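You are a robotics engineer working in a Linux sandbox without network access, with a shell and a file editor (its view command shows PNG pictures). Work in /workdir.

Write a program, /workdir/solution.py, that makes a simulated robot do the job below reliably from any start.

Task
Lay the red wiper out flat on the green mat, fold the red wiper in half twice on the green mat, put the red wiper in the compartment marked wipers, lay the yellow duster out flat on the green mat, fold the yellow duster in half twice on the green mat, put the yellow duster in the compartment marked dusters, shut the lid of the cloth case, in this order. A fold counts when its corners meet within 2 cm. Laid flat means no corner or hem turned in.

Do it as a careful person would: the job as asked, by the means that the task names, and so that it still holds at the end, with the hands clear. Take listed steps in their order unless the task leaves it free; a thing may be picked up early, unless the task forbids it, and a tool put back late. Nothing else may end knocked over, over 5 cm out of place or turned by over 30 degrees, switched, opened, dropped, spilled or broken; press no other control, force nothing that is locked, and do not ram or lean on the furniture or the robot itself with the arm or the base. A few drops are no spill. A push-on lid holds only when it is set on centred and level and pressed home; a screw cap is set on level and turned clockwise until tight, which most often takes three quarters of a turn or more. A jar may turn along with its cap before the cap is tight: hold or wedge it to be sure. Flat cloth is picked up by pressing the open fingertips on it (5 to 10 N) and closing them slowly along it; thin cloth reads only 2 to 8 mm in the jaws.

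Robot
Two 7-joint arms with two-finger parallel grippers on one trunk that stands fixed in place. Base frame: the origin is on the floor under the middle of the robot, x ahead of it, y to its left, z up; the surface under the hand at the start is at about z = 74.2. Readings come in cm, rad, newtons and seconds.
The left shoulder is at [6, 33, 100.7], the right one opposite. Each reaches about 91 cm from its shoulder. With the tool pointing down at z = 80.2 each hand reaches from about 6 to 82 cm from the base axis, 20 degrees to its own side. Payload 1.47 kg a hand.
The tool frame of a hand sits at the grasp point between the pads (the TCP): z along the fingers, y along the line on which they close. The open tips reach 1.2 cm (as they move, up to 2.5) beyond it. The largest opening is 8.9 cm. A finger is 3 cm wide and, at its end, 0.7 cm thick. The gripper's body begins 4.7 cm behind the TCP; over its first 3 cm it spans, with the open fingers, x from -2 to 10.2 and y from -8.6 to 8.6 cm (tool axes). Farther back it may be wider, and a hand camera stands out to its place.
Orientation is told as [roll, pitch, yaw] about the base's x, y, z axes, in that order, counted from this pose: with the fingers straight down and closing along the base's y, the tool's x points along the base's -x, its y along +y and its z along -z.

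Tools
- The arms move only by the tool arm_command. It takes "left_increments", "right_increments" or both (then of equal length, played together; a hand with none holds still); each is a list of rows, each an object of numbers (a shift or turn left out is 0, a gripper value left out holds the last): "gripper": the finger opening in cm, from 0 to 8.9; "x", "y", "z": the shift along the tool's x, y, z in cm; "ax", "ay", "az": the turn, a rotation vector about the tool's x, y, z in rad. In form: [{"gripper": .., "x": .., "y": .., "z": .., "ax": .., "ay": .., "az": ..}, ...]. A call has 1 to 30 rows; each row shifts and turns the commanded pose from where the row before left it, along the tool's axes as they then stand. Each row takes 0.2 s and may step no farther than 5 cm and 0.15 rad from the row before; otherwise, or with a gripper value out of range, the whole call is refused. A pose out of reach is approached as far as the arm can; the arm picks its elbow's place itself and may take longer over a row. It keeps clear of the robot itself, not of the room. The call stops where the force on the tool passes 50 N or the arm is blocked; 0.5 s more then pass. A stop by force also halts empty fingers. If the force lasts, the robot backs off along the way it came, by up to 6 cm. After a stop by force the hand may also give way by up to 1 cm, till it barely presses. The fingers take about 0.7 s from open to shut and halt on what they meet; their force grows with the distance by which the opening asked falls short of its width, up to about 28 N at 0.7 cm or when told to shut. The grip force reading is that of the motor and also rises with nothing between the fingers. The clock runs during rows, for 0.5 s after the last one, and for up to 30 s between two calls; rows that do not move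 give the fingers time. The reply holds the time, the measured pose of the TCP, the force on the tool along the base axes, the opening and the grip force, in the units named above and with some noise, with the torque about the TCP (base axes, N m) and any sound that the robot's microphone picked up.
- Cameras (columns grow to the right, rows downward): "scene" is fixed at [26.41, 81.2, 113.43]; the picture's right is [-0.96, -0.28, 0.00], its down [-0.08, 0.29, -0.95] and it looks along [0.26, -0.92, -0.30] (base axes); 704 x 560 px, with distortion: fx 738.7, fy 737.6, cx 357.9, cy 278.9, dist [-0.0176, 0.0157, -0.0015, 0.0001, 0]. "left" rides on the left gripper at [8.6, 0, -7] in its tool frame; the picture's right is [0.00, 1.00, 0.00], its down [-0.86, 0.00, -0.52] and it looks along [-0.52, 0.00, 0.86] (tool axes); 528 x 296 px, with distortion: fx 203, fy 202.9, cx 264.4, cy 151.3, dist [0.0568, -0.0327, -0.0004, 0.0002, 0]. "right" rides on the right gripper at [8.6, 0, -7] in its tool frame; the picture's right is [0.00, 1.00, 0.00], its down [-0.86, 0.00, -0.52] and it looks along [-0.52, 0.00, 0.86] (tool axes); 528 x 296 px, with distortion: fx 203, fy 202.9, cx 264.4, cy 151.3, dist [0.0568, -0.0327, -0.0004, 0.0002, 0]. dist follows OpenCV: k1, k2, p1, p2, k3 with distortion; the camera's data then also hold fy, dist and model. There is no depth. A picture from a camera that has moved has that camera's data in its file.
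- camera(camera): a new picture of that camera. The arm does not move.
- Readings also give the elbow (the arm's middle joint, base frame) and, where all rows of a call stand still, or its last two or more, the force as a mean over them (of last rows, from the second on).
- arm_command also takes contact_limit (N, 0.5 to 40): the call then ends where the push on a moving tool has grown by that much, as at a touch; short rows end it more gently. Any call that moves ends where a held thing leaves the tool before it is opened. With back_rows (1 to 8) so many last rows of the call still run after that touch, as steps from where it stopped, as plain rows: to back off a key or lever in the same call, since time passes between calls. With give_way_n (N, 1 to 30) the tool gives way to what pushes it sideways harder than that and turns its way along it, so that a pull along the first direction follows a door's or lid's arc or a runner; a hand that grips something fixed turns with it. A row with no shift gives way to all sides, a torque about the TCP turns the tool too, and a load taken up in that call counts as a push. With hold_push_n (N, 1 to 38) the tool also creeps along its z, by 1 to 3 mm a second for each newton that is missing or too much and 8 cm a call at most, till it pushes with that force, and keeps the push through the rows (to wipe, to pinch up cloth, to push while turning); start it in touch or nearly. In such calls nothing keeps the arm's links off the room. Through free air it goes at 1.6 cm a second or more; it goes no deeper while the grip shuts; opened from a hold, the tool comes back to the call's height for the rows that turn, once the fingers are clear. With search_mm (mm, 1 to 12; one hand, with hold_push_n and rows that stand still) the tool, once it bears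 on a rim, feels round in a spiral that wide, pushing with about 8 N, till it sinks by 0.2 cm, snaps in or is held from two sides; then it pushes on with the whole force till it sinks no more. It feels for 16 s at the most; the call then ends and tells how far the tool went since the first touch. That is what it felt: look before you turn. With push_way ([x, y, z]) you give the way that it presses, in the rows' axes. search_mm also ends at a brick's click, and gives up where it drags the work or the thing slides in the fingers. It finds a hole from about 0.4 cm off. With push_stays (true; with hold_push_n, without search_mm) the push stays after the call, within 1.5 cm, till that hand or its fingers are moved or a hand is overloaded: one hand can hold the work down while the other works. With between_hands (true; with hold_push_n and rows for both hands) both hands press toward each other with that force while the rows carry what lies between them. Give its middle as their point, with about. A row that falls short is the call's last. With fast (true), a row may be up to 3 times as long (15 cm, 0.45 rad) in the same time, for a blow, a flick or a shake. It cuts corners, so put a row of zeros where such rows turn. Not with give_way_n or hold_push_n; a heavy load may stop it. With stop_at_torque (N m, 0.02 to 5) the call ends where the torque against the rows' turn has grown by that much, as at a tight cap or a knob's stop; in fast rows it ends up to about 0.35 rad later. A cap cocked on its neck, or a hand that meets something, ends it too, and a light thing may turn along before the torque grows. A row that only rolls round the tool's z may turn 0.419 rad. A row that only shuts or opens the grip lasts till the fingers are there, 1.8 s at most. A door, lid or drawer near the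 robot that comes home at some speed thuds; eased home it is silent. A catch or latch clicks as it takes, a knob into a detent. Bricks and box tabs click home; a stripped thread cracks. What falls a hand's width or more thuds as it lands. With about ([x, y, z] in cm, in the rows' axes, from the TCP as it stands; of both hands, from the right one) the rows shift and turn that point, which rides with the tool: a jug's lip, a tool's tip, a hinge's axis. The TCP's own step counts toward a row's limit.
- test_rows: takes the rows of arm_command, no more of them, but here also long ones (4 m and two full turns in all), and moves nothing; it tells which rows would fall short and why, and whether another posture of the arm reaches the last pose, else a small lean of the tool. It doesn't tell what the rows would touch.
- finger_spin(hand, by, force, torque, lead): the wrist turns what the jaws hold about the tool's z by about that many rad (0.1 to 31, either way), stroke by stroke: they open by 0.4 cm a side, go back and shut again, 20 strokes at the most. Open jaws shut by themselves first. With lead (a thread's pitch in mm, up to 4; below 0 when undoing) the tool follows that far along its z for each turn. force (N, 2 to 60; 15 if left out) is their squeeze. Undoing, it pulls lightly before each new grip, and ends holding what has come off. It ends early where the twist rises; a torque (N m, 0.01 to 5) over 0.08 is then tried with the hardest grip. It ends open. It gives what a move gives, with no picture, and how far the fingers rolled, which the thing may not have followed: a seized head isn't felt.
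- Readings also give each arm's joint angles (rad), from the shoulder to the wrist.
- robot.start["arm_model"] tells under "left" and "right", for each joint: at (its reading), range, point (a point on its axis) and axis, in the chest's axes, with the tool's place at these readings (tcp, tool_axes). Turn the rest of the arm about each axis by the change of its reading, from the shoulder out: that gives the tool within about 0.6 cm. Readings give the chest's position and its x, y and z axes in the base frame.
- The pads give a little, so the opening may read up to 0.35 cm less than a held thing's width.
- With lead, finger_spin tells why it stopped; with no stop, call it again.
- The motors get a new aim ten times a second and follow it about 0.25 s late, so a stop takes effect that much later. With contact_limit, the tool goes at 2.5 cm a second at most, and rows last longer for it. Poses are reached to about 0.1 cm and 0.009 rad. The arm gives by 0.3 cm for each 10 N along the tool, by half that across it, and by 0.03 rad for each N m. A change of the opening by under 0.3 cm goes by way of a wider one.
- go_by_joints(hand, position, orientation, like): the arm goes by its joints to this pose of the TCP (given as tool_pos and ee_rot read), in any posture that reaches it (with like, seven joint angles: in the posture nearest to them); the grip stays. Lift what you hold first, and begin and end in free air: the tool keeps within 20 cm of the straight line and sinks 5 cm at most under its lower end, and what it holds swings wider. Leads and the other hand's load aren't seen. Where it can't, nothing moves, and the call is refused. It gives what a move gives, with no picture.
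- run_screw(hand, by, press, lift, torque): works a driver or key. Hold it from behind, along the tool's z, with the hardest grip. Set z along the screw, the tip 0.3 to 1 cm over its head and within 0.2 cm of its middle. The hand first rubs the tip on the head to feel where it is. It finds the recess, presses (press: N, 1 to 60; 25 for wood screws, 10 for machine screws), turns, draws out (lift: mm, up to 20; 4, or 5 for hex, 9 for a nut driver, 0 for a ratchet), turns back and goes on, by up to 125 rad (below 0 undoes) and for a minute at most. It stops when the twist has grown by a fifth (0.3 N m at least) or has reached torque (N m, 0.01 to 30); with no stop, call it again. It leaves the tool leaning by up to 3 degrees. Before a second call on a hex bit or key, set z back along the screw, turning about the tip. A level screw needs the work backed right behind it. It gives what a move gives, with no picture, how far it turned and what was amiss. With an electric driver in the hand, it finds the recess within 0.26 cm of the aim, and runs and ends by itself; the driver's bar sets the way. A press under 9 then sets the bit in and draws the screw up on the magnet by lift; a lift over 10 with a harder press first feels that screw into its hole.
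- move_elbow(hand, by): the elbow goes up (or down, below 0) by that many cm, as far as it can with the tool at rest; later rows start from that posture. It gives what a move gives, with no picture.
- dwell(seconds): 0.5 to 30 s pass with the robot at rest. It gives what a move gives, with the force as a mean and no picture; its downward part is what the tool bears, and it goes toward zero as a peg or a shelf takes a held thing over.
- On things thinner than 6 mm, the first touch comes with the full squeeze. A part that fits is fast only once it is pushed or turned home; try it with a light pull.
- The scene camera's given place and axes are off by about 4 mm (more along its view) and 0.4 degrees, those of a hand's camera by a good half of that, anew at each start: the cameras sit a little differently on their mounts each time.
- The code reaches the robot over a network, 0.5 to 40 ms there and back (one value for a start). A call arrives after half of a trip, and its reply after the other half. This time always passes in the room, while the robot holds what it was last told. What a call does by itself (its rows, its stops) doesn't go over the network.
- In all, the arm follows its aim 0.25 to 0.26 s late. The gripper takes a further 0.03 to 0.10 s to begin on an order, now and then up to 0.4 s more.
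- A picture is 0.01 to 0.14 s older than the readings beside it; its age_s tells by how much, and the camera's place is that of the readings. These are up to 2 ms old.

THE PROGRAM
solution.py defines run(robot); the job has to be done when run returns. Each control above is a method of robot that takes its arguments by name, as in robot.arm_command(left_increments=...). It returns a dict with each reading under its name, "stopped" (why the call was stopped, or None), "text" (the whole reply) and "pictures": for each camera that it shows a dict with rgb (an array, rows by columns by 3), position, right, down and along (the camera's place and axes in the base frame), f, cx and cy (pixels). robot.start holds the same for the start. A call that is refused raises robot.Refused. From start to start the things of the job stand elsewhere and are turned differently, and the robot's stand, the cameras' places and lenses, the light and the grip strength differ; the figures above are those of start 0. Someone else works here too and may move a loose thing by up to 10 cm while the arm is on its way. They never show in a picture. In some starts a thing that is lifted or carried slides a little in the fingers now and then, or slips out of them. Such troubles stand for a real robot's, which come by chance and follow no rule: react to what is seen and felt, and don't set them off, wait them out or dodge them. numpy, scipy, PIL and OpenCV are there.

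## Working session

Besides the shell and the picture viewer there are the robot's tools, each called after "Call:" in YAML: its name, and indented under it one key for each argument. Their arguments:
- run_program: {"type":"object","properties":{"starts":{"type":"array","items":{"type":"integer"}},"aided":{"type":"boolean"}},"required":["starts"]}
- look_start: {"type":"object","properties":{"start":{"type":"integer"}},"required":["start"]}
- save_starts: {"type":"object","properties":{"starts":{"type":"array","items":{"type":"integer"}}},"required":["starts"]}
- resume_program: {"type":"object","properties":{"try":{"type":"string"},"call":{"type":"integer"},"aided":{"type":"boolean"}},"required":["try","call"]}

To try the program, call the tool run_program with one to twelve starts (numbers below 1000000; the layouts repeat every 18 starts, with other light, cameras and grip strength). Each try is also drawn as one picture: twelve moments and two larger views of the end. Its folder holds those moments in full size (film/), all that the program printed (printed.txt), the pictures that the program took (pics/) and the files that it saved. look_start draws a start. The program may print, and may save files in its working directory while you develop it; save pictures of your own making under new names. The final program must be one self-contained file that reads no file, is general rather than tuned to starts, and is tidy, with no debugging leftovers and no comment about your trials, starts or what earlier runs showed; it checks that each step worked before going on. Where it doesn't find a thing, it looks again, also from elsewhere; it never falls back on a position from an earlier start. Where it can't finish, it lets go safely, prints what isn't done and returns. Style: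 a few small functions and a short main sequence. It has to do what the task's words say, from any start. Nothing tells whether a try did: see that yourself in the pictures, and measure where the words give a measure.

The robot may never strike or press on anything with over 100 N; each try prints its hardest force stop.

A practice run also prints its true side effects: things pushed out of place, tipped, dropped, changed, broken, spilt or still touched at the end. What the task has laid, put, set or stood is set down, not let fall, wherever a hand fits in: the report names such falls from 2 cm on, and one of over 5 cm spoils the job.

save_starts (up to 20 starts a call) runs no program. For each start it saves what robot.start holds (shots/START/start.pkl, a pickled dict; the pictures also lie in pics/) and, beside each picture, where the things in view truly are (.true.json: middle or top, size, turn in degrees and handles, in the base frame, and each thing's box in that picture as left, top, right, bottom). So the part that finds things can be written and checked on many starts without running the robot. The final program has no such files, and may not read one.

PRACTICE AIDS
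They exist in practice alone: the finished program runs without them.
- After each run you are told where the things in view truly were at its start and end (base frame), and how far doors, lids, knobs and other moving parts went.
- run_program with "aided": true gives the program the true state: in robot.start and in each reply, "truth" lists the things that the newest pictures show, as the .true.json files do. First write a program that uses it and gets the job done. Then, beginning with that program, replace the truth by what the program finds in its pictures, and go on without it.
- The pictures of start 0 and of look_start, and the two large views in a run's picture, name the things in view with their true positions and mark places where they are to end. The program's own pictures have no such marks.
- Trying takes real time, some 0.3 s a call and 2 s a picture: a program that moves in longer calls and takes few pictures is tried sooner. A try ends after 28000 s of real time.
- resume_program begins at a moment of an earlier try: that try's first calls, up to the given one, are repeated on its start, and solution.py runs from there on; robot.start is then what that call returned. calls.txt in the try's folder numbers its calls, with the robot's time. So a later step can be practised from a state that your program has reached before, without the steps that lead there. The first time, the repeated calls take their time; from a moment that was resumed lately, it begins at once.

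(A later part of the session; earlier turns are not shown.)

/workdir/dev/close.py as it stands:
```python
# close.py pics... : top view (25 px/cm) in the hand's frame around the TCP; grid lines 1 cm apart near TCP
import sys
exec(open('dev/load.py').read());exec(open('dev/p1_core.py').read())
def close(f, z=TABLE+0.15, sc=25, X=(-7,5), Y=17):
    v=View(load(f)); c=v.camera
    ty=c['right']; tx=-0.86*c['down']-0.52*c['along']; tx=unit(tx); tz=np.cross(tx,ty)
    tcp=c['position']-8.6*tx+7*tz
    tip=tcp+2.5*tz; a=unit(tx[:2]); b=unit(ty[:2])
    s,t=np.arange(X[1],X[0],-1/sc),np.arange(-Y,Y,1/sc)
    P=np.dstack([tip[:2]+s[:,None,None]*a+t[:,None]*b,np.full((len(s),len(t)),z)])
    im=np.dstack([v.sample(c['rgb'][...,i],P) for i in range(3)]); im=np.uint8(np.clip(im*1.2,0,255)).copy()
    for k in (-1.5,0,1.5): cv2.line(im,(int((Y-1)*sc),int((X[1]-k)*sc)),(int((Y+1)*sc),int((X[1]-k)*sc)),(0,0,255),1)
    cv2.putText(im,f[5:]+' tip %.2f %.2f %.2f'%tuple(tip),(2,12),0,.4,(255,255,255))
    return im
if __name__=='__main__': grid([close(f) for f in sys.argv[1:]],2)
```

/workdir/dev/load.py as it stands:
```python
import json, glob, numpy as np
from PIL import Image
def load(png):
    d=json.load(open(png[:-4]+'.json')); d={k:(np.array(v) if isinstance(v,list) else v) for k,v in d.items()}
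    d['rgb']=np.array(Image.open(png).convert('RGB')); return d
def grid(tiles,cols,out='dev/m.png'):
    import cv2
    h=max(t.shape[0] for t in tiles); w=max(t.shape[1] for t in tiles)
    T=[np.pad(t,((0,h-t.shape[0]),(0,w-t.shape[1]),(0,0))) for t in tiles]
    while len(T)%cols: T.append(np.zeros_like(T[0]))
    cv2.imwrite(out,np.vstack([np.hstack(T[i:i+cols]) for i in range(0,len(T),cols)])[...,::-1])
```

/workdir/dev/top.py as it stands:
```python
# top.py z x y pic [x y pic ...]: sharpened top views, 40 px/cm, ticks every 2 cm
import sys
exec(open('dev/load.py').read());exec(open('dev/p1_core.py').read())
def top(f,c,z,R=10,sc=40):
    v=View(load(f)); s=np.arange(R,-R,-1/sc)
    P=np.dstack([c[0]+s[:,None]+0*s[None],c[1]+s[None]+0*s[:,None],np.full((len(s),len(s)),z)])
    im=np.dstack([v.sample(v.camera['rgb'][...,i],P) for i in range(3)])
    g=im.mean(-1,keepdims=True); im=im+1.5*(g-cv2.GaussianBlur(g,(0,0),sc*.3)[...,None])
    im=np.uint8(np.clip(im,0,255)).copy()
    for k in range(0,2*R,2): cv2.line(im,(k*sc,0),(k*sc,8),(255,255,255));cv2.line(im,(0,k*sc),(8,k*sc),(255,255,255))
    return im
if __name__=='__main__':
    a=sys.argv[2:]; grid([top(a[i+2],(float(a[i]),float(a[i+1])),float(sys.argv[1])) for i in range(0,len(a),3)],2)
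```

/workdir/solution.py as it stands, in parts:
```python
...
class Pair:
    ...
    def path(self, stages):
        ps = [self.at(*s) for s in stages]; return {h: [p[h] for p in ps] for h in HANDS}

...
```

```bash
cd /workdir; cat runs/021_start9/log.txt | cut -c1-190 | grep -v pic; python3 dev/close.py $(grep -o "pics/[0-9a-z_]*.png" runs/021_start9/log.txt | sed "s#^#runs/021_start9/#" | sed -n 2,10p); cp dev/m.png dev/m1.png;  python3 dev/top.py 74.7 48.6 -4.2 $(ls runs/021_start9/pics/*right.png | tail -1)
```

```text
#1 t=264.1 real=2 l:[40.21, 25.95, 110.2] f=[0.5, 0.5, 0.3] w=1.76 j7=0.236 r:[48.32, -9.95, 96.69] f=[0.3, -0.5, 0.6] w=8.85 j7=0.747 
#2 t=267.0 real=8 l:[44.97, 14.18, 84.23] f=[0.3, 0.3, -0.2] w=0.37 j7=0.459 
#3 t=268.1 real=12 l:[45.05, 13.96, 80.27] f=[-0.6, 0.1, -0.4] w=0.37 j7=0.471 
#4 t=271.0 real=37 l:[45.1, 13.92, 76.87] f=[-2.1, 0.1, 9.7] w=0.37 j7=0.478 
#5 t=272.5 real=50 l:[45.25, 15.72, 76.87] f=[-0.5, -1.4, 10.5] w=0.37 j7=0.429 
#6 t=274.0 real=63 l:[45.25, 17.72, 76.88] f=[-0.2, -2.3, 10.9] w=0.37 j7=0.384 
#7 t=275.5 real=74 l:[45.29, 19.78, 76.88] f=[-0.4, -2.7, 10.8] w=0.37 j7=0.332 
#8 t=276.4 real=80 l:[44.97, 20.04, 84.31] f=[0.7, -0.4, -1.1] w=0.37 j7=0.325 
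#9 t=278.8 real=85 l:[40.17, 26.02, 110.14] f=[-0.5, -0.1, 0.1] w=0.37 j7=0.208 
#10 t=280.1 real=89 r:[50.25, -10.06, 102.73] f=[0.6, 0.4, 1.4] w=8.85 j7=0.668 
outline 436.68 True [54.27, -9.99] [14.84, 29.93] frame [[37.76, -8.85], [63.36, -23.79], [70.53, -11.2], [45.32, 3.7]] deficit [0.67, 0.6, 0.15, 0.15]
span 14.67
#12 t=285.1 real=98 r:[51.73, -14.42, 80.0] f=[-0.5, 0.2, -0.4] w=4.38 j7=2.464 
#13 t=286.0 real=101 r:[51.59, -14.53, 77.08] f=[-0.2, 0.6, -0.5] w=4.38 j7=2.47 
#14 t=288.8 real=117 r:[52.8, -12.56, 76.79] f=[-0.9, -1.2, 5.1] w=4.38 j7=2.499 
#15 t=289.7 real=122 r:[52.76, -12.51, 78.06] f=[0.3, -0.7, -0.4] w=4.38 j7=2.498 
#16 t=292.9 real=130 l:[57.79, -4.33, 78.17] f=[-0.2, 0.6, 0.3] w=4.36 j7=1.735 r:[50.13, -16.76, 78.07] f=[0.6, -0.1, 0.5] w=4.38 j7=2.431 
#18 t=293.6 real=136 l:[57.67, -4.24, 77.13] f=[0.0, -0.2, 0.1] w=4.36 j7=1.735 r:[50.28, -17.01, 77.17] f=[0.1, 0.3, 0.8] w=4.38 j7=2.424 
#19 t=302.2 real=205 l:[57.84, -4.35, 76.89] f=[-0.6, 1.6, 7.5] w=0.8 j7=1.726 r:[50.49, -16.89, 76.81] f=[-0.4, -1.4, 8.4] w=0.27 j7=2.419 
#21 t=302.9 real=212 r:[50.06, -16.92, 76.9] f=[1.7, 2.9, 0.5] w=0.27 j7=2.426 
#22 t=304.0 real=220 r:[50.0, -17.06, 76.9] f=[0.1, -0.5, -0.2] w=3.95 j7=2.428 
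MARK
#24 t=305.5 real=233 r:[51.31, -14.92, 77.83] f=[-1.1, 0.5, 0.8] w=3.95 j7=2.459 
#26 t=306.2 real=240 r:[51.36, -15.1, 77.25] f=[-0.5, -0.3, -0.2] w=3.95 j7=2.449 
#27 t=308.8 real=262 r:[50.39, -16.86, 76.86] f=[1.5, 2.1, 5.4] w=4.01 j7=2.409 
#29 t=310.2 real=274 r:[50.87, -15.55, 76.91] f=[-0.2, 0.3, 1.7] w=3.97 j7=2.454 
#31 t=323.4 real=371 r:[50.96, -15.51, 76.98] f=[-0.9, -0.2, 1.0] w=0.44 j7=2.459 
#32 t=324.1 real=377 l:[57.84, -4.39, 76.89] f=[0.1, 1.3, 7.6] w=0.76 j7=1.728 r:[50.96, -15.51, 76.99] f=[-0.7, -1.6, 1.4] w=0.44 j7=2.459 
#34 t=325.7 real=394 l:[57.67, -4.28, 78.73] f=[-0.1, -0.9, 0.3] w=0.22 j7=1.724 r:[50.96, -15.52, 79.41] f=[0.1, 0.0, 0.3] w=0.44 j7=2.461 
#37 t=327.8 real=418 l:[57.67, -4.14, 93.23] f=[-0.4, 1.0, -0.2] w=0.22 j7=1.703 r:[51.27, -15.34, 93.13] f=[1.1, 0.5, -1.2] w=0.44 j7=2.466 
#39 t=329.7 real=438 l:[59.0, 2.37, 93.1] f=[0.9, 0.6, -0.1] w=0.22 j7=2.108 r:[58.86, -10.4, 93.22] f=[-0.5, 0.2, 0.3] w=0.44 j7=1.965 
#40 t=332.9 real=467 l:[43.07, 2.38, 77.95] f=[0.4, -0.6, 3.1] w=0.22 j7=2.279 r:[43.03, -10.27, 77.74] f=[0.3, 0.9, 0.6] w=0.49 j7=2.136 
#41 t=333.8 real=474 l:[42.96, 2.46, 77.69] f=[0.1, -1.0, 0.1] w=1.9 j7=2.283 r:[42.96, -10.3, 77.67] f=[0.1, 0.2, -0.1] w=1.99 j7=2.136 
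#42 t=336.1 real=486 l:[38.88, 2.37, 84.66] f=[0.7, -0.1, -0.8] w=1.9 j7=2.33 r:[38.96, -10.4, 84.73] f=[-0.1, -0.6, -0.2] w=1.99 j7=2.173 
#43 t=340.2 real=493 l:[40.07, 26.15, 110.16] f=[0.7, -0.2, 0.1] w=1.9 j7=0.344 
#44 t=343.9 real=500 r:[43.34, -4.0, 88.7] f=[-0.3, 0.4, 0.1] w=8.89 j7=1.068 
outline 229.88 True [48.76, -3.81] [15.17, 15.88] frame [[40.23, -10.65], [56.13, -11.55], [56.52, 3.8], [41.66, 3.8]] deficit [0.53, 0.98, 0.61, 1.58]
```

View /workdir/dev/m1.png

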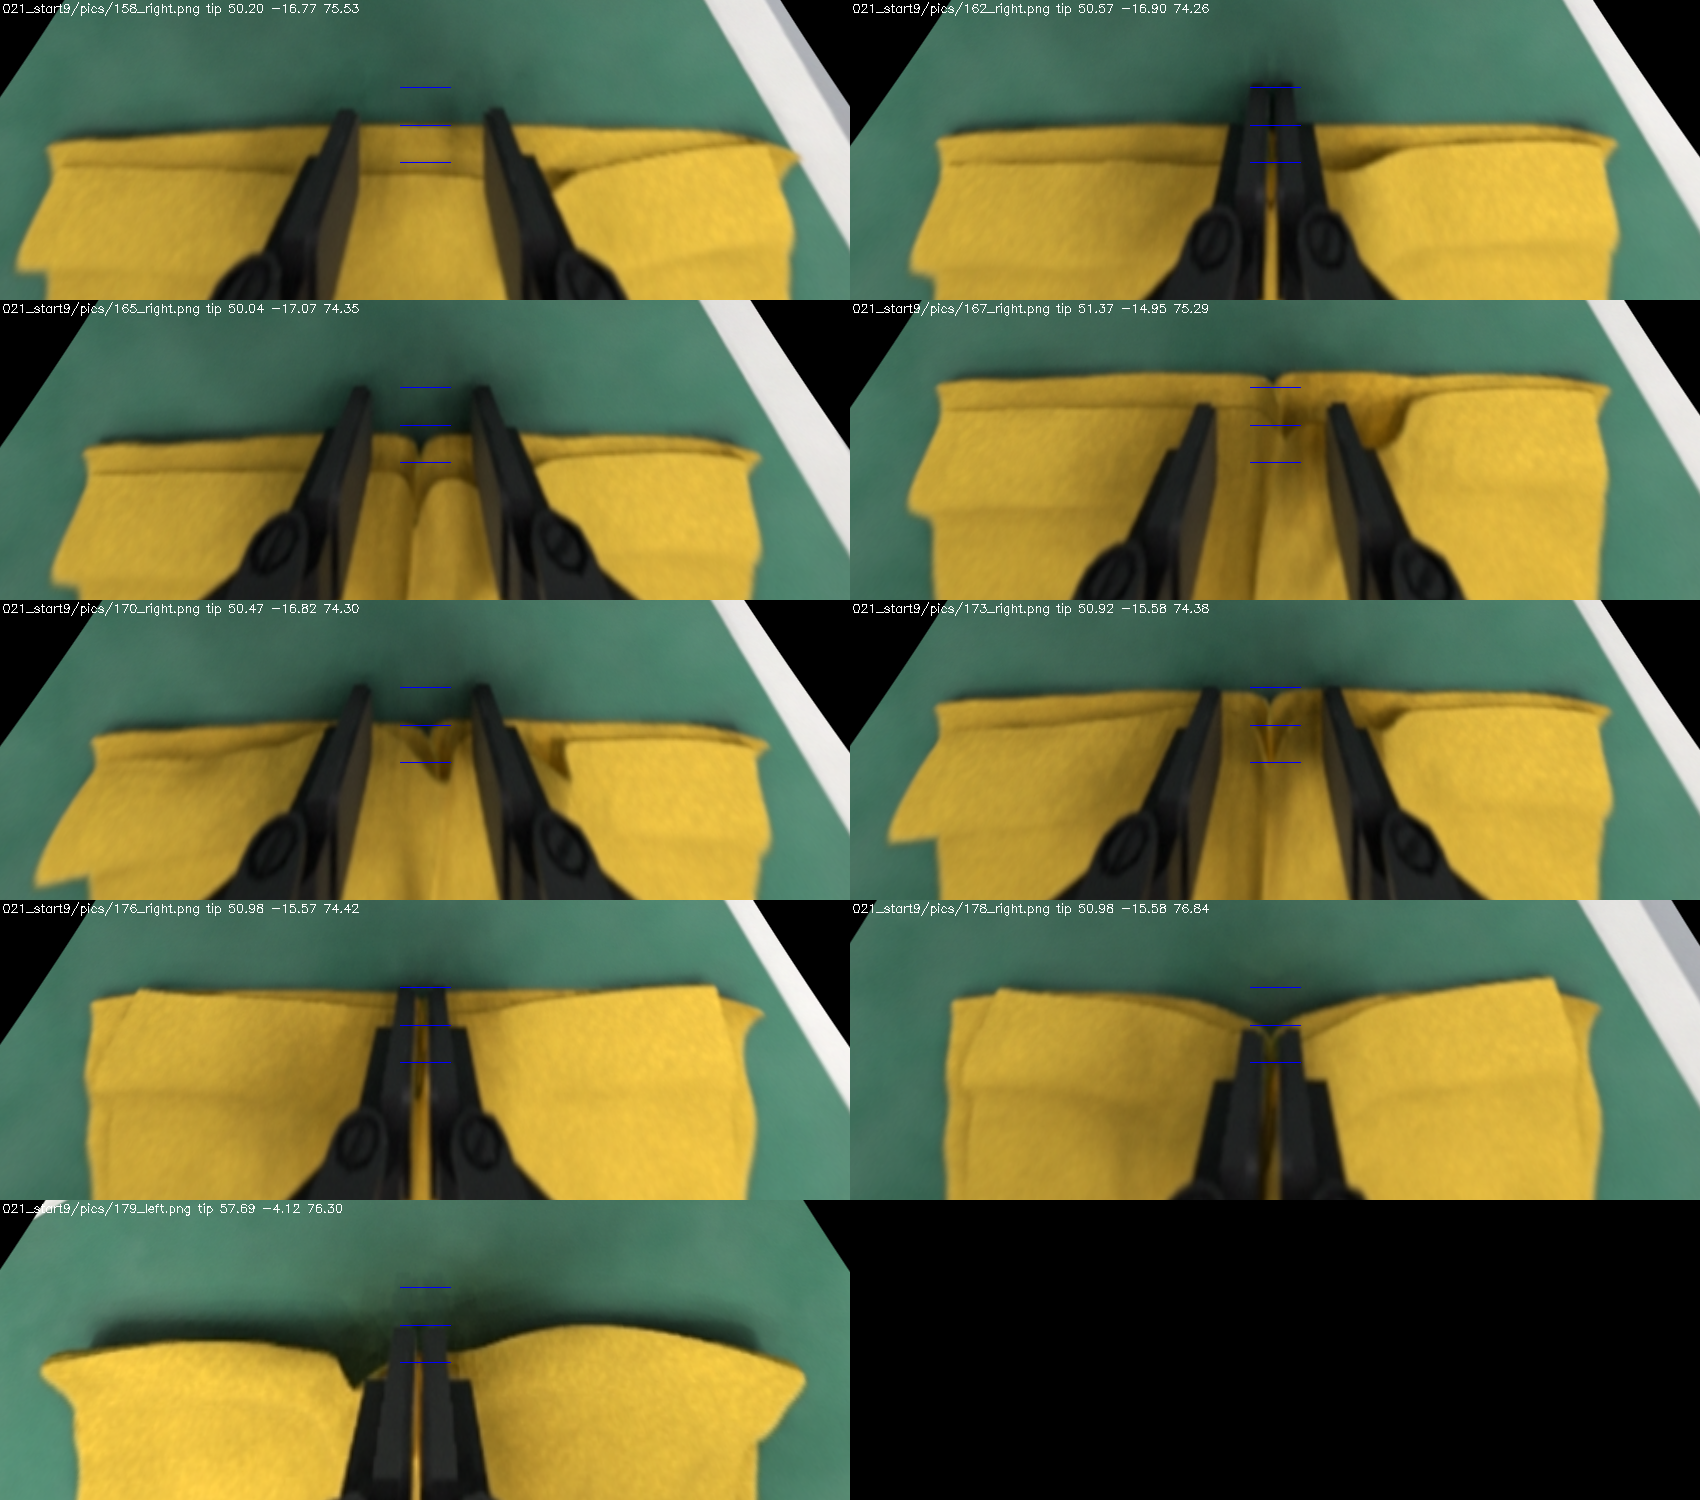

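View /workdir/dev/m.png

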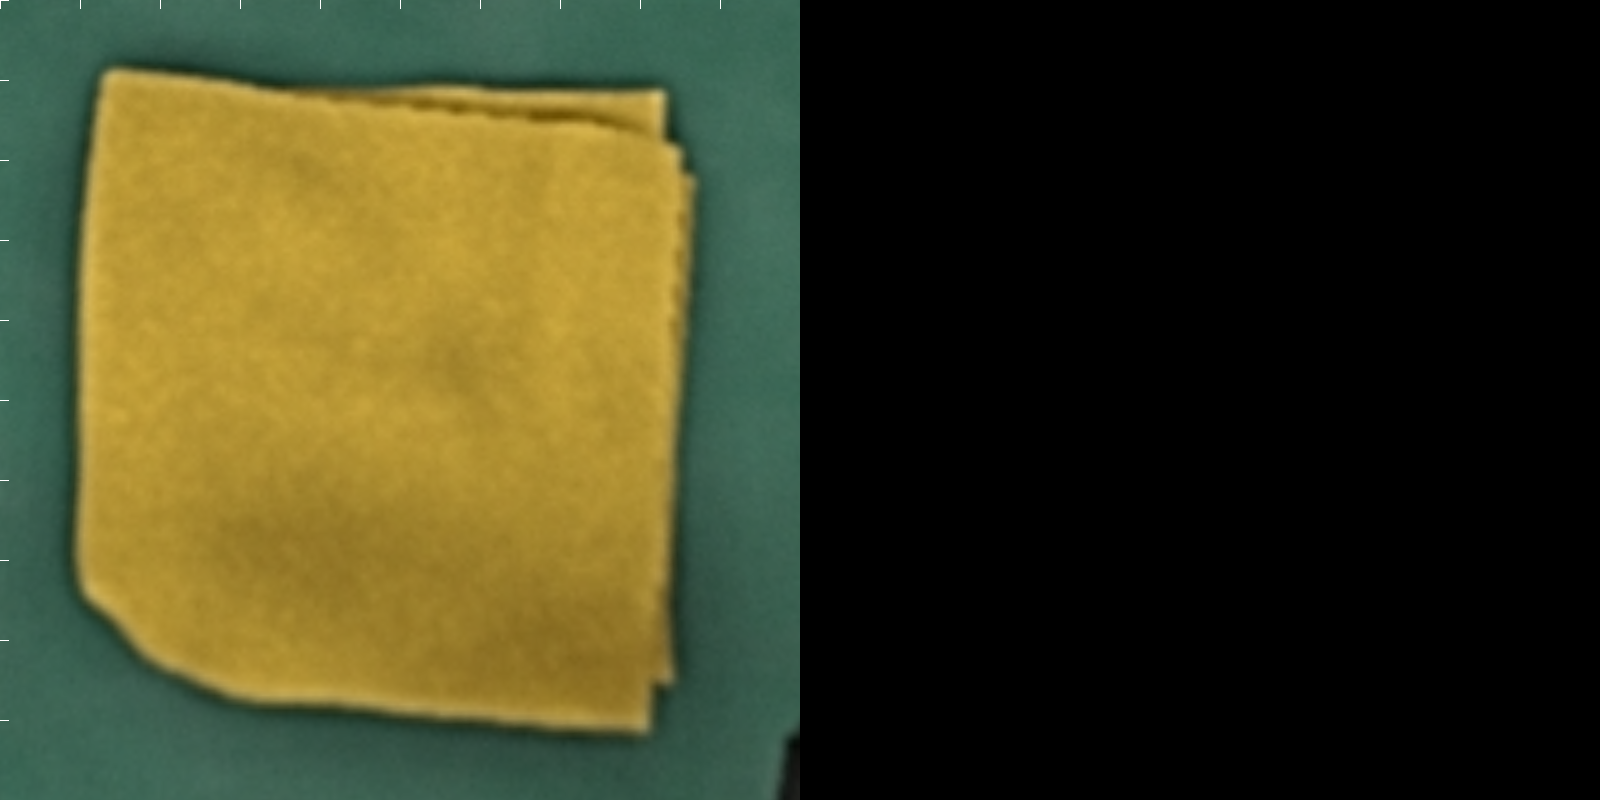

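```bash
cd /workdir
sed -n '/^def lay_out/,/^import os/p' runs/009_start9/solution.py; sed -n '/^def smooth_off/,/^def carry/p;/^def stroke/,/^def rise/p;/def seat/,/def sides/p' runs/009_start9/solution.py; sed -n '/^STYLE/,$p' runs/009_start9/solution.py | head -60; cat dev/load.py dev/sum.sh dev/tops.py
```

```text
def lay_out(rig, centre, sense, most):
    """Lifts the cloth by both hands, pulls it taut and lays it down round a centre, drawing it along x."""
    here = {h: rig.where(h) for h in HANDS}
    gap = (here["left"] - here["right"])[:2]
    first, span, turn = here["right"][:2] + gap / 2, np.linalg.norm(gap), wrapped(np.pi / 2 - bearing(gap))
    floor = TABLE + TIP

    def both(stages):
        return {h: [pose(xy + side * width / 2 * way(bearing(gap) + turn * s), floor + z,
                         np.clip(here[h][3] + turn * s, *(bearing(outward(h, xy + [0, side * width / 2])) + np.pi + np.array([-2.8, 2.8]))))
                    for xy, z, s, width in stages] for h, side in zip(HANDS, (1, -1))}

    start = centre - [sense * 19, 0]
    rise = [(first, 14, 0, span)] + [(first + (start - first) * s, 14 + 20 * min(1, 2 * s), s, span) for s in (0.33, 0.67, 1)]
    if not carry(rig, both(rise)):
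        return False
    carry(rig, both([(start, 34, 1, max(span, most))]), speed=2.5, contact_limit=2.5)
    taut = np.linalg.norm((rig.where("left") - rig.where("right"))[:3])
    log('  span', span, '->', taut)
    fall = [(centre + [sense * x, 0], z, 1, taut - 0.6) for x, z in ((-17, 27), (-7, 18), (3, 9), (12, 0.7))]
    return carry(rig, both(fall))


import os, time, pickle
    def seat(self, tip, inward, opening):
        """The spot nearest to a tip where both open fingertips, closing inward, stand on the cloth."""
        turn = np.array([inward, [-inward[1], inward[0]]])
        spots = tip + np.stack(np.meshgrid(np.arange(0, 8, 0.2), np.arange(-5, 5, 0.2)), -1).reshape(-1, 2) @ turn
        sole = np.array([[opening / 2 + out, side] for out in (0.3, 0.9) for side in np.linspace(-1.5, 1.5, 7)])
        shares = [self.covers(spots[:, None] + sign * sole @ turn).mean(1) for sign in (1, -1)]
        return spots[np.argmin(np.linalg.norm(spots - tip, axis=1) + 50 * np.maximum(0.8 - np.minimum(*shares), 0))]

    def sides(self):
def stroke(rig, grasps, first, last, force, pinned=1.0):
    """Moves the outer fingertips along the cloth, pressing, while the inner ones stay where they are."""
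    widths = np.linspace(first, last, int(abs(last - first) / 0.4) + 1)
    rows = {h: [{}, {}] + [{"gripper": float(b), "y": float(pinned * g.side * (b - a) / 2), "z": float(tips(a) - tips(b))}
                           for a, b in zip(widths, widths[1:])] for h, g in grasps.items()}
    rig.command(rows, hold_push_n=force)


def rise(rig, hands, by, **options):
def smooth_off(rig, grasps, opening=PINCH + 2.0, force=4.0):
    """Opens the fingers while they press on the cloth, which draws the pinched ridge flat again."""
    stroke(rig, grasps, 0.2, opening, force)
    rise(rig, grasps, 8)


def carry(rig, paths, speed=20.0, **options):
import json, glob, numpy as np
from PIL import Image
def load(png):
    d=json.load(open(png[:-4]+'.json')); d={k:(np.array(v) if isinstance(v,list) else v) for k,v in d.items()}
    d['rgb']=np.array(Image.open(png).convert('RGB')); return d
def grid(tiles,cols,out='dev/m.png'):
    import cv2
    h=max(t.shape[0] for t in tiles); w=max(t.shape[1] for t in tiles)
    T=[np.pad(t,((0,h-t.shape[0]),(0,w-t.shape[1]),(0,0))) for t in tiles]
    while len(T)%cols: T.append(np.zeros_like(T[0]))
    cv2.imwrite(out,np.vstack([np.hstack(T[i:i+cols]) for i in range(0,len(T),cols)])[...,::-1])
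#!/bin/bash
r=$1; shift
for s in "$@"; do echo "== $s: $(grep -v '^#\|grip\|^case' runs/${r}_start$s/log.txt | sed -e 's/outline \([0-9]*\).*/O\1/' -e 's/side \([0-9.]*\) \([0-9.]*\).*/S\1,\2/' -e 's/kink.*/K/' -e 's/laid True//' -e 's/  span.*//' -e 's/frame . [0-9.]* trail.held//' | tr -d ',' | tr '\n' ' ' | tr -s ' ')"; done
# top views of the pictures taken before each 'outline' log line
import sys,re
exec(open('dev/load.py').read());exec(open('dev/p1_core.py').read())
def top(f,c,half=32,sc=1):
    v=View(load(f)); im=np.dstack([v.from_above(v.camera['rgb'][...,i],TABLE+.3) for i in range(3)])
    i,j=np.int32(to_cells(c)); n=int(half/CELL); im=np.pad(im,((n,n),(n,n),(0,0)))[i:i+2*n,j:j+2*n][::-1,::-1]
    return np.ascontiguousarray(cv2.resize(np.uint8(im),None,fx=sc,fy=sc,interpolation=cv2.INTER_AREA))
if __name__=='__main__':
    tiles=[];cols=int(sys.argv[1])
    for d in sys.argv[2:]:
        L=open(d+'/log.txt').read().split('\n'); row=[]
        for k,l in enumerate(L):
            if l.startswith('outline'):
                f=re.search(r"pics/\w+.png",[x for x in L[:k] if 'pics/' in x][-1]).group(0)
                c=eval(re.search(r'\[.*?\]',l).group(0)); t=top(d+'/'+f,c,25,.8)
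                cv2.putText(t,d[9:]+' '+f[5:8]+' '+l.split()[1][:3],(2,12),0,.4,(0,0,255)); row.append(t)
        row=row[:cols]; tiles+=row+[np.zeros_like(row[0])]*(cols-len(row))
    grid(tiles,cols)
```

```bash
mkdir -p /workdir/src; cd /workdir; cat > src/a_core.py <<'E'
"""Lays out, folds and stows the red wiper and the yellow duster, and shuts the cloth case.

The case is parked beside the mat while a cloth is worked on, fetched for loading, and put back at the end.
Each fold is made by pinching the cloth's midline at both ends, letting the halves hang and laying them down.
Lengths are in cm, angles in rad, forces in N.
"""
from collections import namedtuple
from contextlib import suppress

import cv2
import numpy as np
from scipy.ndimage import gaussian_filter, gaussian_filter1d, minimum_filter1d
from scipy.optimize import minimize
from scipy.spatial.transform import Rotation
from scipy.stats import theilslopes

HANDS = ("left", "right")
SHOULDER = {"left": np.array([6.0, 33.0, 100.7]), "right": np.array([6.0, -33.0, 100.7])}
REST = {"left": np.array([38.0, 42.0]), "right": np.array([40.0, -48.0])}
LEAST_TURN = {"left": -0.2, "right": 0.3}   # where each wrist's full circle begins, from the arm's own direction
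TOOL_DOWN = np.diag([-1.0, 1.0, -1.0])
TABLE = 74.2          # height of the work surface
TIP = 2.5             # the shut fingertips reach this far beyond the TCP
LOW = TABLE + 14      # TCP height that clears cloth
CLEAR = TABLE + 34    # TCP height that clears the open lid
CELL = 0.2            # size of a cell of the table maps
ORIGIN = np.array([10.0, -95.0])
MAP_SHAPE = (500, 880)
LOOKOUTS = np.array([[64.0, -5], [64, -35], [55, 30], [45, -55], [40, -10], [50, 55]])

Corner = namedtuple("Corner", "point inward angle")
Edge = namedtuple("Edge", "middle along length")
Grasp = namedtuple("Grasp", "pose side")   # side: the sign of the tool's y toward the finger that moves, 0 for both


class Trouble(Exception):
    """A step has failed and can be tried again."""


class Spoilt(Exception):
    """The cloth has lost its shape and has to be laid out anew."""


# ---------------------------------------------------------------- geometry

def unit(v):
    return np.asarray(v, float) / max(np.linalg.norm(v), 1e-9)


def cross(a, b):
    return a[..., 0] * b[..., 1] - a[..., 1] * b[..., 0]


def way(angle):
    return np.array([np.cos(angle), np.sin(angle)])


def leftward(v):
    return np.array([-v[1], v[0]])


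def bearing(v):
    return float(np.arctan2(v[1], v[0]))


def wrapped(angle):
    return (angle + np.pi) % (2 * np.pi) - np.pi


def level(points, z):
    """Points of the table's plan, put at a height."""
    return np.concatenate([points, np.full((*points.shape[:-1], 1), z)], -1)


def pose(xy, z, heading, lean=(0.0, 0.0)):
    """A hand's pose: the TCP, the way its camera faces, and the way (and angle) its fingers lean."""
    return np.array([xy[0], xy[1], z, heading, lean[0], lean[1]], float)


def shifted(p, xy=(0.0, 0.0), z=0.0):
    return p + pose(xy, z, 0)


def axes(p):
    return (Rotation.from_rotvec([p[5], -p[4], 0]) * Rotation.from_euler("z", p[3])).as_matrix() @ TOOL_DOWN


def tips(opening):
    """How far the fingertips reach beyond the TCP."""
    return 5.5 * np.cos(np.arcsin(opening / 11 - 0.149)) - 3.0


def outward(hand, xy):
    return unit(np.asarray(xy)[:2] - SHOULDER[hand][:2])


def twist(hand, p):
    """How far the wrist is turned from the middle of its range."""
    return p[3] - bearing(outward(hand, p)) - LEAST_TURN[hand] - np.pi


def aim(hand, xy, z, heading, lean=(0.0, 0.0)):
    """A pose with its heading counted so that it lies within the wrist's range."""
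    p = pose(xy, z, heading, lean)
    p[3] += wrapped(twist(hand, p)) - twist(hand, p)
    return p


def stretch(hand, p):
    """Distance from the shoulder to the wrist; the arm spans 64.8 cm."""
    along, to_shoulder = axes(p)[:, 2], SHOULDER[hand] - p[:3]
    wrist = p[:3] - 24.7 * along + 7.6 * unit(to_shoulder - along * (to_shoulder @ along))
    return np.linalg.norm(wrist - SHOULDER[hand])


def within_reach(hand, p):
    """The pose, turned no farther than the wrist allows and leaning as little as the arm's length demands."""
    p = p.copy()
    p[3] += np.clip(twist(hand, p), -3.0, 3.0) - twist(hand, p)
    for _ in range(40):
        if stretch(hand, p) > (63.6 if p[2] < LOW else 62.5):
            p[4:] += 0.025 * outward(hand, p)
    return p


# ---------------------------------------------------------------- seeing

def to_cells(xy):
    return (np.asarray(xy) - ORIGIN) / CELL


def from_cells(cells):
    return np.asarray(cells) * CELL + ORIGIN


def opened(mask, size):
    return cv2.morphologyEx(mask.astype(np.uint8), cv2.MORPH_OPEN, np.ones((size, size)))


class View:
    """One picture of a hand's camera, sorted into colours, with the camera's geometry."""

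    def __init__(self, picture):
        self.camera = dict(picture)
        self.rgb = rgb = cv2.GaussianBlur(np.asarray(picture["rgb"], np.float32), (3, 3), 0.6) + 4
        warm, cool = np.log(rgb[..., 0] / rgb[..., 1]), np.log(rgb[..., 2] / rgb[..., 1])
        pale = (np.hypot(warm, cool) < 0.22) & (rgb.min(-1) > 110)
        if pale.sum() > 2000:
            warm, cool = warm - np.median(warm[pale]), cool - np.median(cool[pale])
        self.colour = {"red": (warm > 0.27) & (cool > -0.45) & (warm > -1.2 * cool),
                       "yellow": (cool < -0.6) & (warm > -0.25) & (warm < 0.5),
                       "green": (warm < -0.25) & (cool > -0.5) & (cool < -0.03),
                       "blue": (cool - warm > 0.18) & (cool > 0) & (warm < 0) & (rgb[..., 0] < 105),
                       "pale": (np.hypot(warm, cool) < 0.15) & (rgb.min(-1) > 80)}
        _, parts = cv2.connectedComponents(opened((rgb.max(-1) < 95) & (np.hypot(warm, cool) < 0.17), 5))
        self.fingers = np.isin(parts, parts[-3][parts[-3] > 0])
        self.clear = cv2.dilate(self.fingers.astype(np.uint8), np.ones((9, 9))) == 0

    def pixels(self, points):
        """Where points show in the picture, and whether the lens takes them in at all."""
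        c = self.camera
        d = np.asarray(points, np.float32) - np.float32(c["position"])
        depth = np.maximum(d @ np.float32(c["along"]), 0.01)
        x, y = d @ np.float32(c["right"]) / depth, d @ np.float32(c["down"]) / depth
        k1, k2, p1, p2, k3 = map(float, c["dist"])
        r2 = np.minimum(x * x + y * y, 2.4)
        bend = 1 + r2 * (k1 + r2 * (k2 + r2 * k3))
        u = c["f"] * (x * bend + 2 * p1 * x * y + p2 * (r2 + 2 * x * x)) + c["cx"]
        v = c["fy"] * (y * bend + p1 * (r2 + 2 * y * y) + 2 * p2 * x * y) + c["cy"]
        return np.stack([u, v], -1).astype(np.float32), r2 < 2.4

    def sample(self, image, points):
        """An image of this camera, read off at a grid of points in the room."""
        uv, seen = self.pixels(points)
        uv[~seen] = -9
        return cv2.remap(np.float32(image), uv, None, cv2.INTER_LINEAR)

    def from_above(self, image, z=TABLE):
        """An image of this camera, laid on the level plane at height z as a table map."""
        return self.sample(image, level(from_cells(np.moveaxis(np.indices(MAP_SHAPE), 0, -1)), z))

    def true_up(self, p, opening):
        """Shifts the camera's place so that the two fingertips show where they are."""
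        ends = p[:3] + np.array([[1.5, side * (opening / 2 + 0.35), tips(opening)] for side in (-1, 1)]) @ axes(p).T
        errors = []
        for u, v in self.pixels(ends)[0]:
            left, top = int(u) - 18, int(v) - 14
            rows, columns = np.nonzero(self.fingers[top:top + 30, left:left + 36])
            if len(rows) == 0 or not 0 < rows.min() < 24:
                return
            errors.append([left + columns[rows < rows.min() + 6].mean() - u, top + rows.min() - v])
        c = self.camera
        scale = (ends[0] - c["position"]) @ c["along"] / c["f"]
        c["position"] = c["position"] - scale * np.mean(errors, 0) @ [c["right"], c["down"]]


# ---------------------------------------------------------------- moving

def row_between(a, b, grip=None):
    frame = axes(a)
    step = [*(frame.T @ (b[:3] - a[:3])), *Rotation.from_matrix(frame.T @ axes(b)).as_rotvec()]
    row = dict(zip(("x", "y", "z", "ax", "ay", "az"), map(float, step)))
    return row if grip is None else {**row, "gripper": float(grip)}


def resting(hand):
    return aim(hand, REST[hand], CLEAR + 2, np.pi)


class Rig:
    """The two arms, moved through poses given in the base frame."""

    def __init__(self, robot):
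        self.robot = robot
        self.state = robot.start

    def where(self, hand):
        place = np.array(self.state[hand + "_tool_pos"], float)
        frame = Rotation.from_euler("xyz", self.state[hand + "_ee_rot"]).as_matrix() @ TOOL_DOWN
        lean = unit(frame[:2, 2]) * np.arccos(np.clip(-frame[2, 2], -1, 1))
        upright = Rotation.from_rotvec([-lean[1], lean[0], 0]).as_matrix() @ frame
        roll = self.state[hand + "_joint angles"][6] * (1 if hand == "left" else -1)
        rough = bearing(outward(hand, place)) + np.pi + roll
        return pose(place, place[2], rough + wrapped(bearing(-upright[:2, 0]) - rough), lean)

    def opening(self, hand):
        return self.state[hand + "_gripper_width"]

    def holds(self, hand):
        return 0.1 < self.opening(hand) < 1.6

    def command(self, rows, **options):
        """Runs rows; tells whether they ran to their end, which only an expected touch may prevent."""
        self.state = self.robot.arm_command(**{h + "_increments": r for h, r in rows.items()}, **options)
        if self.state["stopped"] and "contact_limit" not in options:
            raise Trouble(f"a move was stopped ({self.state['stopped']})")
        return not self.state["stopped"]

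    def move(self, paths, speed=23.0, grip=None, **options):
        """Moves the hands together through their lists of poses; tells whether they got to the end."""
        knots = {h: np.vstack([self.where(h)] + [within_reach(h, p) for p in path]) for h, path in paths.items()}
        legs = np.abs(np.diff(np.stack(list(knots.values())), axis=1))
        beats = np.maximum(np.linalg.norm(legs[..., :3], axis=-1) / (0.2 * speed),
                           (legs[..., 3] + np.linalg.norm(legs[..., 4:], axis=-1)) / 0.145).max(0)
        clock = np.concatenate([[0], np.cumsum(np.maximum(np.ceil(beats - 0.01), 1))])
        for first in range(0, int(clock[-1]), 30):
            ticks = np.arange(first, min(first + 30, clock[-1]) + 1)
            tracks = {h: np.stack([np.interp(ticks, clock, k) for k in knot.T], 1) for h, knot in knots.items()}
            if not self.command({h: [row_between(a, b, grip) for a, b in zip(t, t[1:])] for h, t in tracks.items()}, **options):
                return False
            for hand, track in tracks.items():
                miss = self.where(hand) - track[-1]
                if np.linalg.norm(miss[:3]) > 1.5 or abs(miss[3]) > 0.3:
                    raise Trouble(f"the {hand} arm fell short")
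        return True

    def rise(self, hands, by, speed=23.0, **options):
        return self.move({h: [shifted(self.where(h), z=by)] for h in hands}, speed, **options)

    def grip(self, hands, opening):
        self.command({h: [{"gripper": opening}] for h in hands})

    def travel(self, goals, height=LOW, grip=None):
        """Moves empty hands up to a height, across, and down to their goals."""
        paths = {}
        for hand, goal in goals.items():
            here = self.where(hand)
            top = max(here[2], goal[2], height) if np.linalg.norm(goal[:2] - here[:2]) > 3 else here[2]
            paths[hand] = [shifted(here, z=top - here[2]), shifted(goal, z=top - goal[2]), goal]
        self.move(paths, grip=grip)

    def look(self, hand):
        return View(self.robot.camera(camera=hand)["pictures"][hand])

    def look_closely(self, hand):
        view = self.look(hand)
        view.true_up(self.where(hand), self.opening(hand))
        return view

    def look_down(self, xy, distance, height=LOW):
        """Brings the nearer hand's camera over a spot of the table and the other hand to rest; takes a picture."""
        eye, other = HANDS if xy[1] > 10 else HANDS[::-1]
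        goal = aim(eye, xy - [5.7, 0], TABLE + distance - 9.5, np.pi, (0.35, 0))
        self.travel({eye: goal, other: resting(other)}, height)
        if self.opening(eye) < 8:
            self.grip([eye], 8.9)
        return self.look(eye)

    def retreat(self):
        """Sets down whatever the hands hold, lets go and takes both hands clear."""
        holders = [h for h in HANDS if self.holds(h)]
        with suppress(Trouble):
            if holders:
                self.rise(holders, min(0, TABLE + 4.2 - min(self.where(h)[2] for h in holders)), contact_limit=14)
        with suppress(Trouble):
            self.command({h: [{"gripper": max(self.opening(h), 2.5)}] for h in HANDS})
            self.rise([h for h in HANDS if self.where(h)[2] < CLEAR] or HANDS, 6)
        for hand in HANDS * 2:
            with suppress(Trouble):
                if np.linalg.norm(self.where(hand) - resting(hand)) > 2:
                    self.travel({hand: resting(hand)}, CLEAR)


def persist(rig, step, *arguments, tries=4):
    """Does a step, and begins it again when it fails."""
    for left in reversed(range(tries)):
        try:
            return step(rig, *arguments)
        except Trouble as trouble:
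            if not left:
                raise
            print(f"{step.__name__}: {trouble}; trying again")
            rig.retreat()


E
cat > src/b_case.py <<'E'
# ---------------------------------------------------------------- the mat and the case

MAT_HALF = 21.0
CASE_HALF = np.array([9.7, 19.2])   # half its depth (front to hinge) and half its length
CASE_HEIGHT = 4.5
HINGE = np.array([9.9, 4.7])        # from the middle of the foot: backward, up
LID = 20.4
LID_OPEN = np.radians(110)


def find_mat(views):
    """The middle of the green mat, or None unless the pictures show all of its sides."""
    points = from_cells(np.argwhere(opened(sum(v.from_above(v.colour["green"]) for v in views) > 0.6, 7)))
    if len(points) * CELL ** 2 > 300:
        low, high = np.percentile(points, 0.1, axis=0), np.percentile(points, 99.9, axis=0)
        if np.abs((high - low) / 2 - MAT_HALF).max() < 1.5:
            return (low + high) / 2


def on_case(case, points):
    """Points (toward the hinge, along it, up) of a case at (x, y, turn), in the base frame."""
    points, back = np.asarray(points, float), way(case[2])
    return np.concatenate([case[:2] + points[..., :1] * back + points[..., 1:2] * leftward(back),
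                           TABLE - 0.1 + points[..., 2:]], -1)


def on_lid(angle, out, side):
    return np.array([HINGE[0] - out * np.cos(angle), side, HINGE[1] + out * np.sin(angle)])


def case_faces(angle):
    """The outlines of the case's foot, walls and lid, in its own frame."""
    ring = np.array([[-1, -1], [-1, 1], [1, 1], [1, -1]]) * CASE_HALF
    faces = [[[*p, 0] for p in ring]]
    faces += [[[*a, 0], [*b, 0], [*b, CASE_HEIGHT], [*a, CASE_HEIGHT]] for a, b in zip(ring, np.roll(ring, 1, 0))]
    faces += [[on_lid(angle, out, side * CASE_HALF[1]) for out, side in ((0, -1), (0, 1), (LID, 1), (LID, -1))]]
    faces = np.array(faces, float)
    share = np.linspace(0, 1, 6, endpoint=False)[:, None]
    return (faces[:, :, None] * (1 - share) + np.roll(faces, -1, 1)[:, :, None] * share).reshape(len(faces), -1, 3)


def case_evidence(view):
    """+1 where the picture shows the case or what lies in it, -1 where it shows something else."""
    blue = opened(view.colour["blue"], 3)
    outlines, _ = cv2.findContours(blue, cv2.RETR_EXTERNAL, cv2.CHAIN_APPROX_SIMPLE)
    solid = cv2.drawContours(np.zeros_like(blue), outlines, -1, 1, -1) > 0
    other = view.colour["pale"] | view.colour["green"]
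    return (np.where(solid, 1, np.where(other, -1, 0)) * view.clear).astype(np.float32)


def case_match(case, views, evidence, angle):
    """The pixels that speak for a case standing there less those against it, and all the pixels that speak."""
    faces = on_case(case, case_faces(angle))
    agreed = total = 0.0
    for view, signs in zip(views, evidence):
        drawn = np.zeros(signs.shape, np.uint8)
        for outline in view.pixels(faces)[0]:
            cv2.fillPoly(drawn, [np.int32(np.clip(outline, -2000, 2000) * 16)], 255, cv2.LINE_AA, 4)
        agreed += cv2.sumElems(drawn * signs)[0] / 255
        total += cv2.sumElems(drawn * np.abs(signs))[0] / 255
    return agreed, total


def rough_cases(views, evidence):
    """The few best places for the open case, from a coarse search of the whole table."""
    body = [[a, b, 2.0] for a in (-8, 0, 8) for b in (-17, -8, 0, 8, 17)]
    spots = np.array(body + [on_lid(LID_OPEN, out, b) for out in (9, 18) for b in (-17, -8, 0, 8, 17)])
    maps = {z: sum(v.from_above(e, TABLE + z) for v, e in zip(views, evidence)) for z in set(spots[:, 2])}
    places = np.stack(np.meshgrid(np.arange(34, 86, 1.5), np.arange(-70, 30, 1.5)), -1).reshape(-1, 2)
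    found = []
    for turn in np.radians(np.arange(0, 360, 10)):
        offsets = on_case(np.array([0, 0, turn]), spots)[:, :2]
        score = sum(maps[z][tuple(np.int32(to_cells(places + d)).T)] for d, z in zip(offsets, spots[:, 2]))
        found.append((score.max(), np.array([*places[score.argmax()], turn])))
    return [case for _, case in sorted(found, key=lambda f: -f[0])[:5]]


def fit_case(views, guesses=(), angle=LID_OPEN):
    """The (x, y, turn) of the case with its lid at an angle, or None unless the pictures bear it out."""
    evidence = [case_evidence(v) for v in views]

    def misfit(case):
        return -case_match(case, views, evidence, angle)[0]

    case = min([*guesses, *rough_cases(views, evidence)], key=misfit)
    for size in (3.0, 0.8):
        simplex = case + np.vstack([np.zeros(3), np.diag([size, size, size / 20])])
        case = minimize(misfit, case, method="Nelder-Mead", options={"initial_simplex": simplex, "xatol": 0.03, "fatol": 5}).x
    agreed, total = case_match(case, views, evidence, angle)
    seen = np.any([v.sample(v.clear, on_case(case, case_faces(angle)[:1])) > 0.5 for v in views], 0).mean()
    return case if agreed > 0.8 * max(total, 3000) and seen > 0.7 else None


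def survey(rig):
    """Finds the mat and the case."""
    views = [View(rig.robot.start["pictures"][h]) for h in HANDS] + [rig.look_down(LOOKOUTS[0], 54, CLEAR)]
    for spot in LOOKOUTS[1:]:
        views.append(rig.look_down(spot, 54, CLEAR))
        mat, case = find_mat(views), fit_case(views)
        if mat is not None and case is not None:
            return mat, case
    raise Trouble("the mat or the case is not to be seen")


def find_case(rig, guess):
    """Looks for the open case where it is thought to be, then all over the table."""
    views = []
    for spot in [guess[:2] + [4, 0], *LOOKOUTS]:
        views.append(rig.look_down(spot, 50, CLEAR))
        case = fit_case(views, [guess])
        if case is not None:
            return case
    raise Trouble("the open case is not to be seen")


def carry_case(rig, case, goal, turning_spot):
    """Lifts the case a little by its divider, turns it over a free spot and sets it down at the goal."""
    first, last = (aim("right", c[:2] + 2.0 * way(c[2]), TABLE + 4.4, c[2]) for c in (case, goal))
    rig.travel({"right": shifted(first, z=6)}, CLEAR, grip=2.8)
    view = rig.look("right")
    agreed, total = case_match(case, [view], [case_evidence(view)], LID_OPEN)
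    if agreed < 0.8 * total or not rig.move({"right": [first]}, contact_limit=8):
        raise Trouble("the case is no longer where it was seen")
    rig.grip(["right"], 0)
    rig.rise(["right"], 1.3, 6)
    if not rig.holds("right") or rig.state["right_ft_force"][2] > -4:
        raise Trouble("the case has not come up with the hand")
    route = [pose(turning_spot, first[2], p[3]) for p in (first, last) if abs(last[3] - first[3]) > 0.4] + [last]
    rig.move({"right": [shifted(p, z=1.3) for p in route]}, 15)
    rig.move({"right": [shifted(last, z=-0.2)]}, contact_limit=14)
    rig.grip(["right"], 2.0)
    rig.rise(["right"], 7)


def move_case(rig, mat, case, goal):
    """Carries the case till it is seen to stand at the goal. The array `case` follows its place."""
    for _ in range(4):
        case[:] = find_case(rig, case)
        if np.linalg.norm(case[:2] - goal[:2]) < 2 and abs(wrapped(case[2] - goal[2])) < 0.2:
            return
        carry_case(rig, case, goal, np.array([max(mat[0], 50), mat[1] - 35]))
        case[:] = goal
    raise Trouble("the case does not get to its place")


def lid_hold(case, angle, heading):
    """The pose and the opening with which the lid's edge, at an angle, lies against the front finger."""
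    back = way(case[2])
    opening = np.interp(angle, np.radians([45, 70]), [8.9, 4.0])
    edge = on_case(case, on_lid(angle, LID, 0) + [max(0, LID * np.cos(angle) - LID + 0.9), 0, 0])
    p = within_reach("right", pose(edge[:2] + opening / 2 * back, edge[2], heading, 0.15 * back * (angle < 1)))
    frame = axes(p)
    rear = frame[:, 1] * np.sign(frame[:2, 1] @ back)
    overlap = 3.0 if angle > 1 else min(3.0, opening * (np.tan(angle) + rear[2]) - 0.8)
    slack = np.interp(angle, np.radians([70, 90]), [0, 2.0])
    p[:3] = edge + (opening / 2 - slack) * rear + (overlap - tips(opening)) * frame[:, 2]
    return p, opening


def shut_lid(rig, case):
    """Takes the lid's edge between the open fingers and leads it down; checks that the case is shut."""
    if fit_case([rig.look_down(case[:2] + [4, 0], 50, CLEAR)], [case]) is not None or not is_shut(rig, case):
        case[:] = find_case(rig, case)
        choices = [aim("right", case[:2], 0, case[2] + turn) for turn in (np.pi / 2, -np.pi / 2)]
        heading = min(choices, key=lambda p: abs(twist("right", p)))[3]
        holds = [lid_hold(case, angle, heading) for angle in np.radians(np.r_[110:30:-5, 30:-1:-2.5])]
        rig.travel({"right": shifted(holds[0][0], z=7)}, CLEAR, grip=6.0)
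        if not rig.move({"right": [holds[0][0]]}, contact_limit=6):
            raise Trouble("the lid is not where it was seen")
        rig.command({"right": [row_between(a, b, opening) for (a, _), (b, opening) in zip(holds, holds[1:])]})
        rig.rise(["right"], 8, 8)
        if not is_shut(rig, case):
            raise Trouble("the lid is not shut")


def is_shut(rig, case):
    """Whether the case is seen with its lid down and no cloth showing."""
    view = rig.look_down(case[:2] + [4, 0], 50, CLEAR)
    found = fit_case([view], [case], angle=0.0)
    return found is not None and max(view.sample(view.colour[c], on_case(found, case_faces(0.0))).mean() for c in ("red", "yellow")) < 0.05


E
cat > src/c_cloth.py <<'E'
# ---------------------------------------------------------------- cloth: seeing

SIDE = 29.7   # a cloth's side


class Outline:
    """The outline of a cloth, seen from above."""

    STEP = 0.25

    def __init__(self, view, colour, z):
        _, parts, stats, _ = cv2.connectedComponentsWithStats(opened(view.from_above(view.colour[colour], z) > 0.5, 3))
        self.cover = parts == 1 + np.argmax(np.r_[stats[1:, cv2.CC_STAT_AREA], 0])
        self.area = self.cover.sum() * CELL ** 2
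        self.found = self.whole = self.area > 100
        if not self.found:
            return
        hidden = view.from_above(view.clear, z) < 0.5
        self.whole = not (hidden & (cv2.dilate(self.cover.astype(np.uint8), np.ones((3, 3))) > 0)).any()
        edge = max(cv2.findContours(self.cover.astype(np.uint8), cv2.RETR_EXTERNAL, cv2.CHAIN_APPROX_NONE)[0], key=len)
        edge = gaussian_filter1d(from_cells(edge[:, 0, ::-1]), 1.0, axis=0, mode="wrap")
        run = np.concatenate([[0], np.cumsum(np.linalg.norm(np.diff(edge, axis=0), axis=1))])
        self.edge = np.stack([np.interp(np.arange(0, run[-1], self.STEP), run, e) for e in edge.T], 1)
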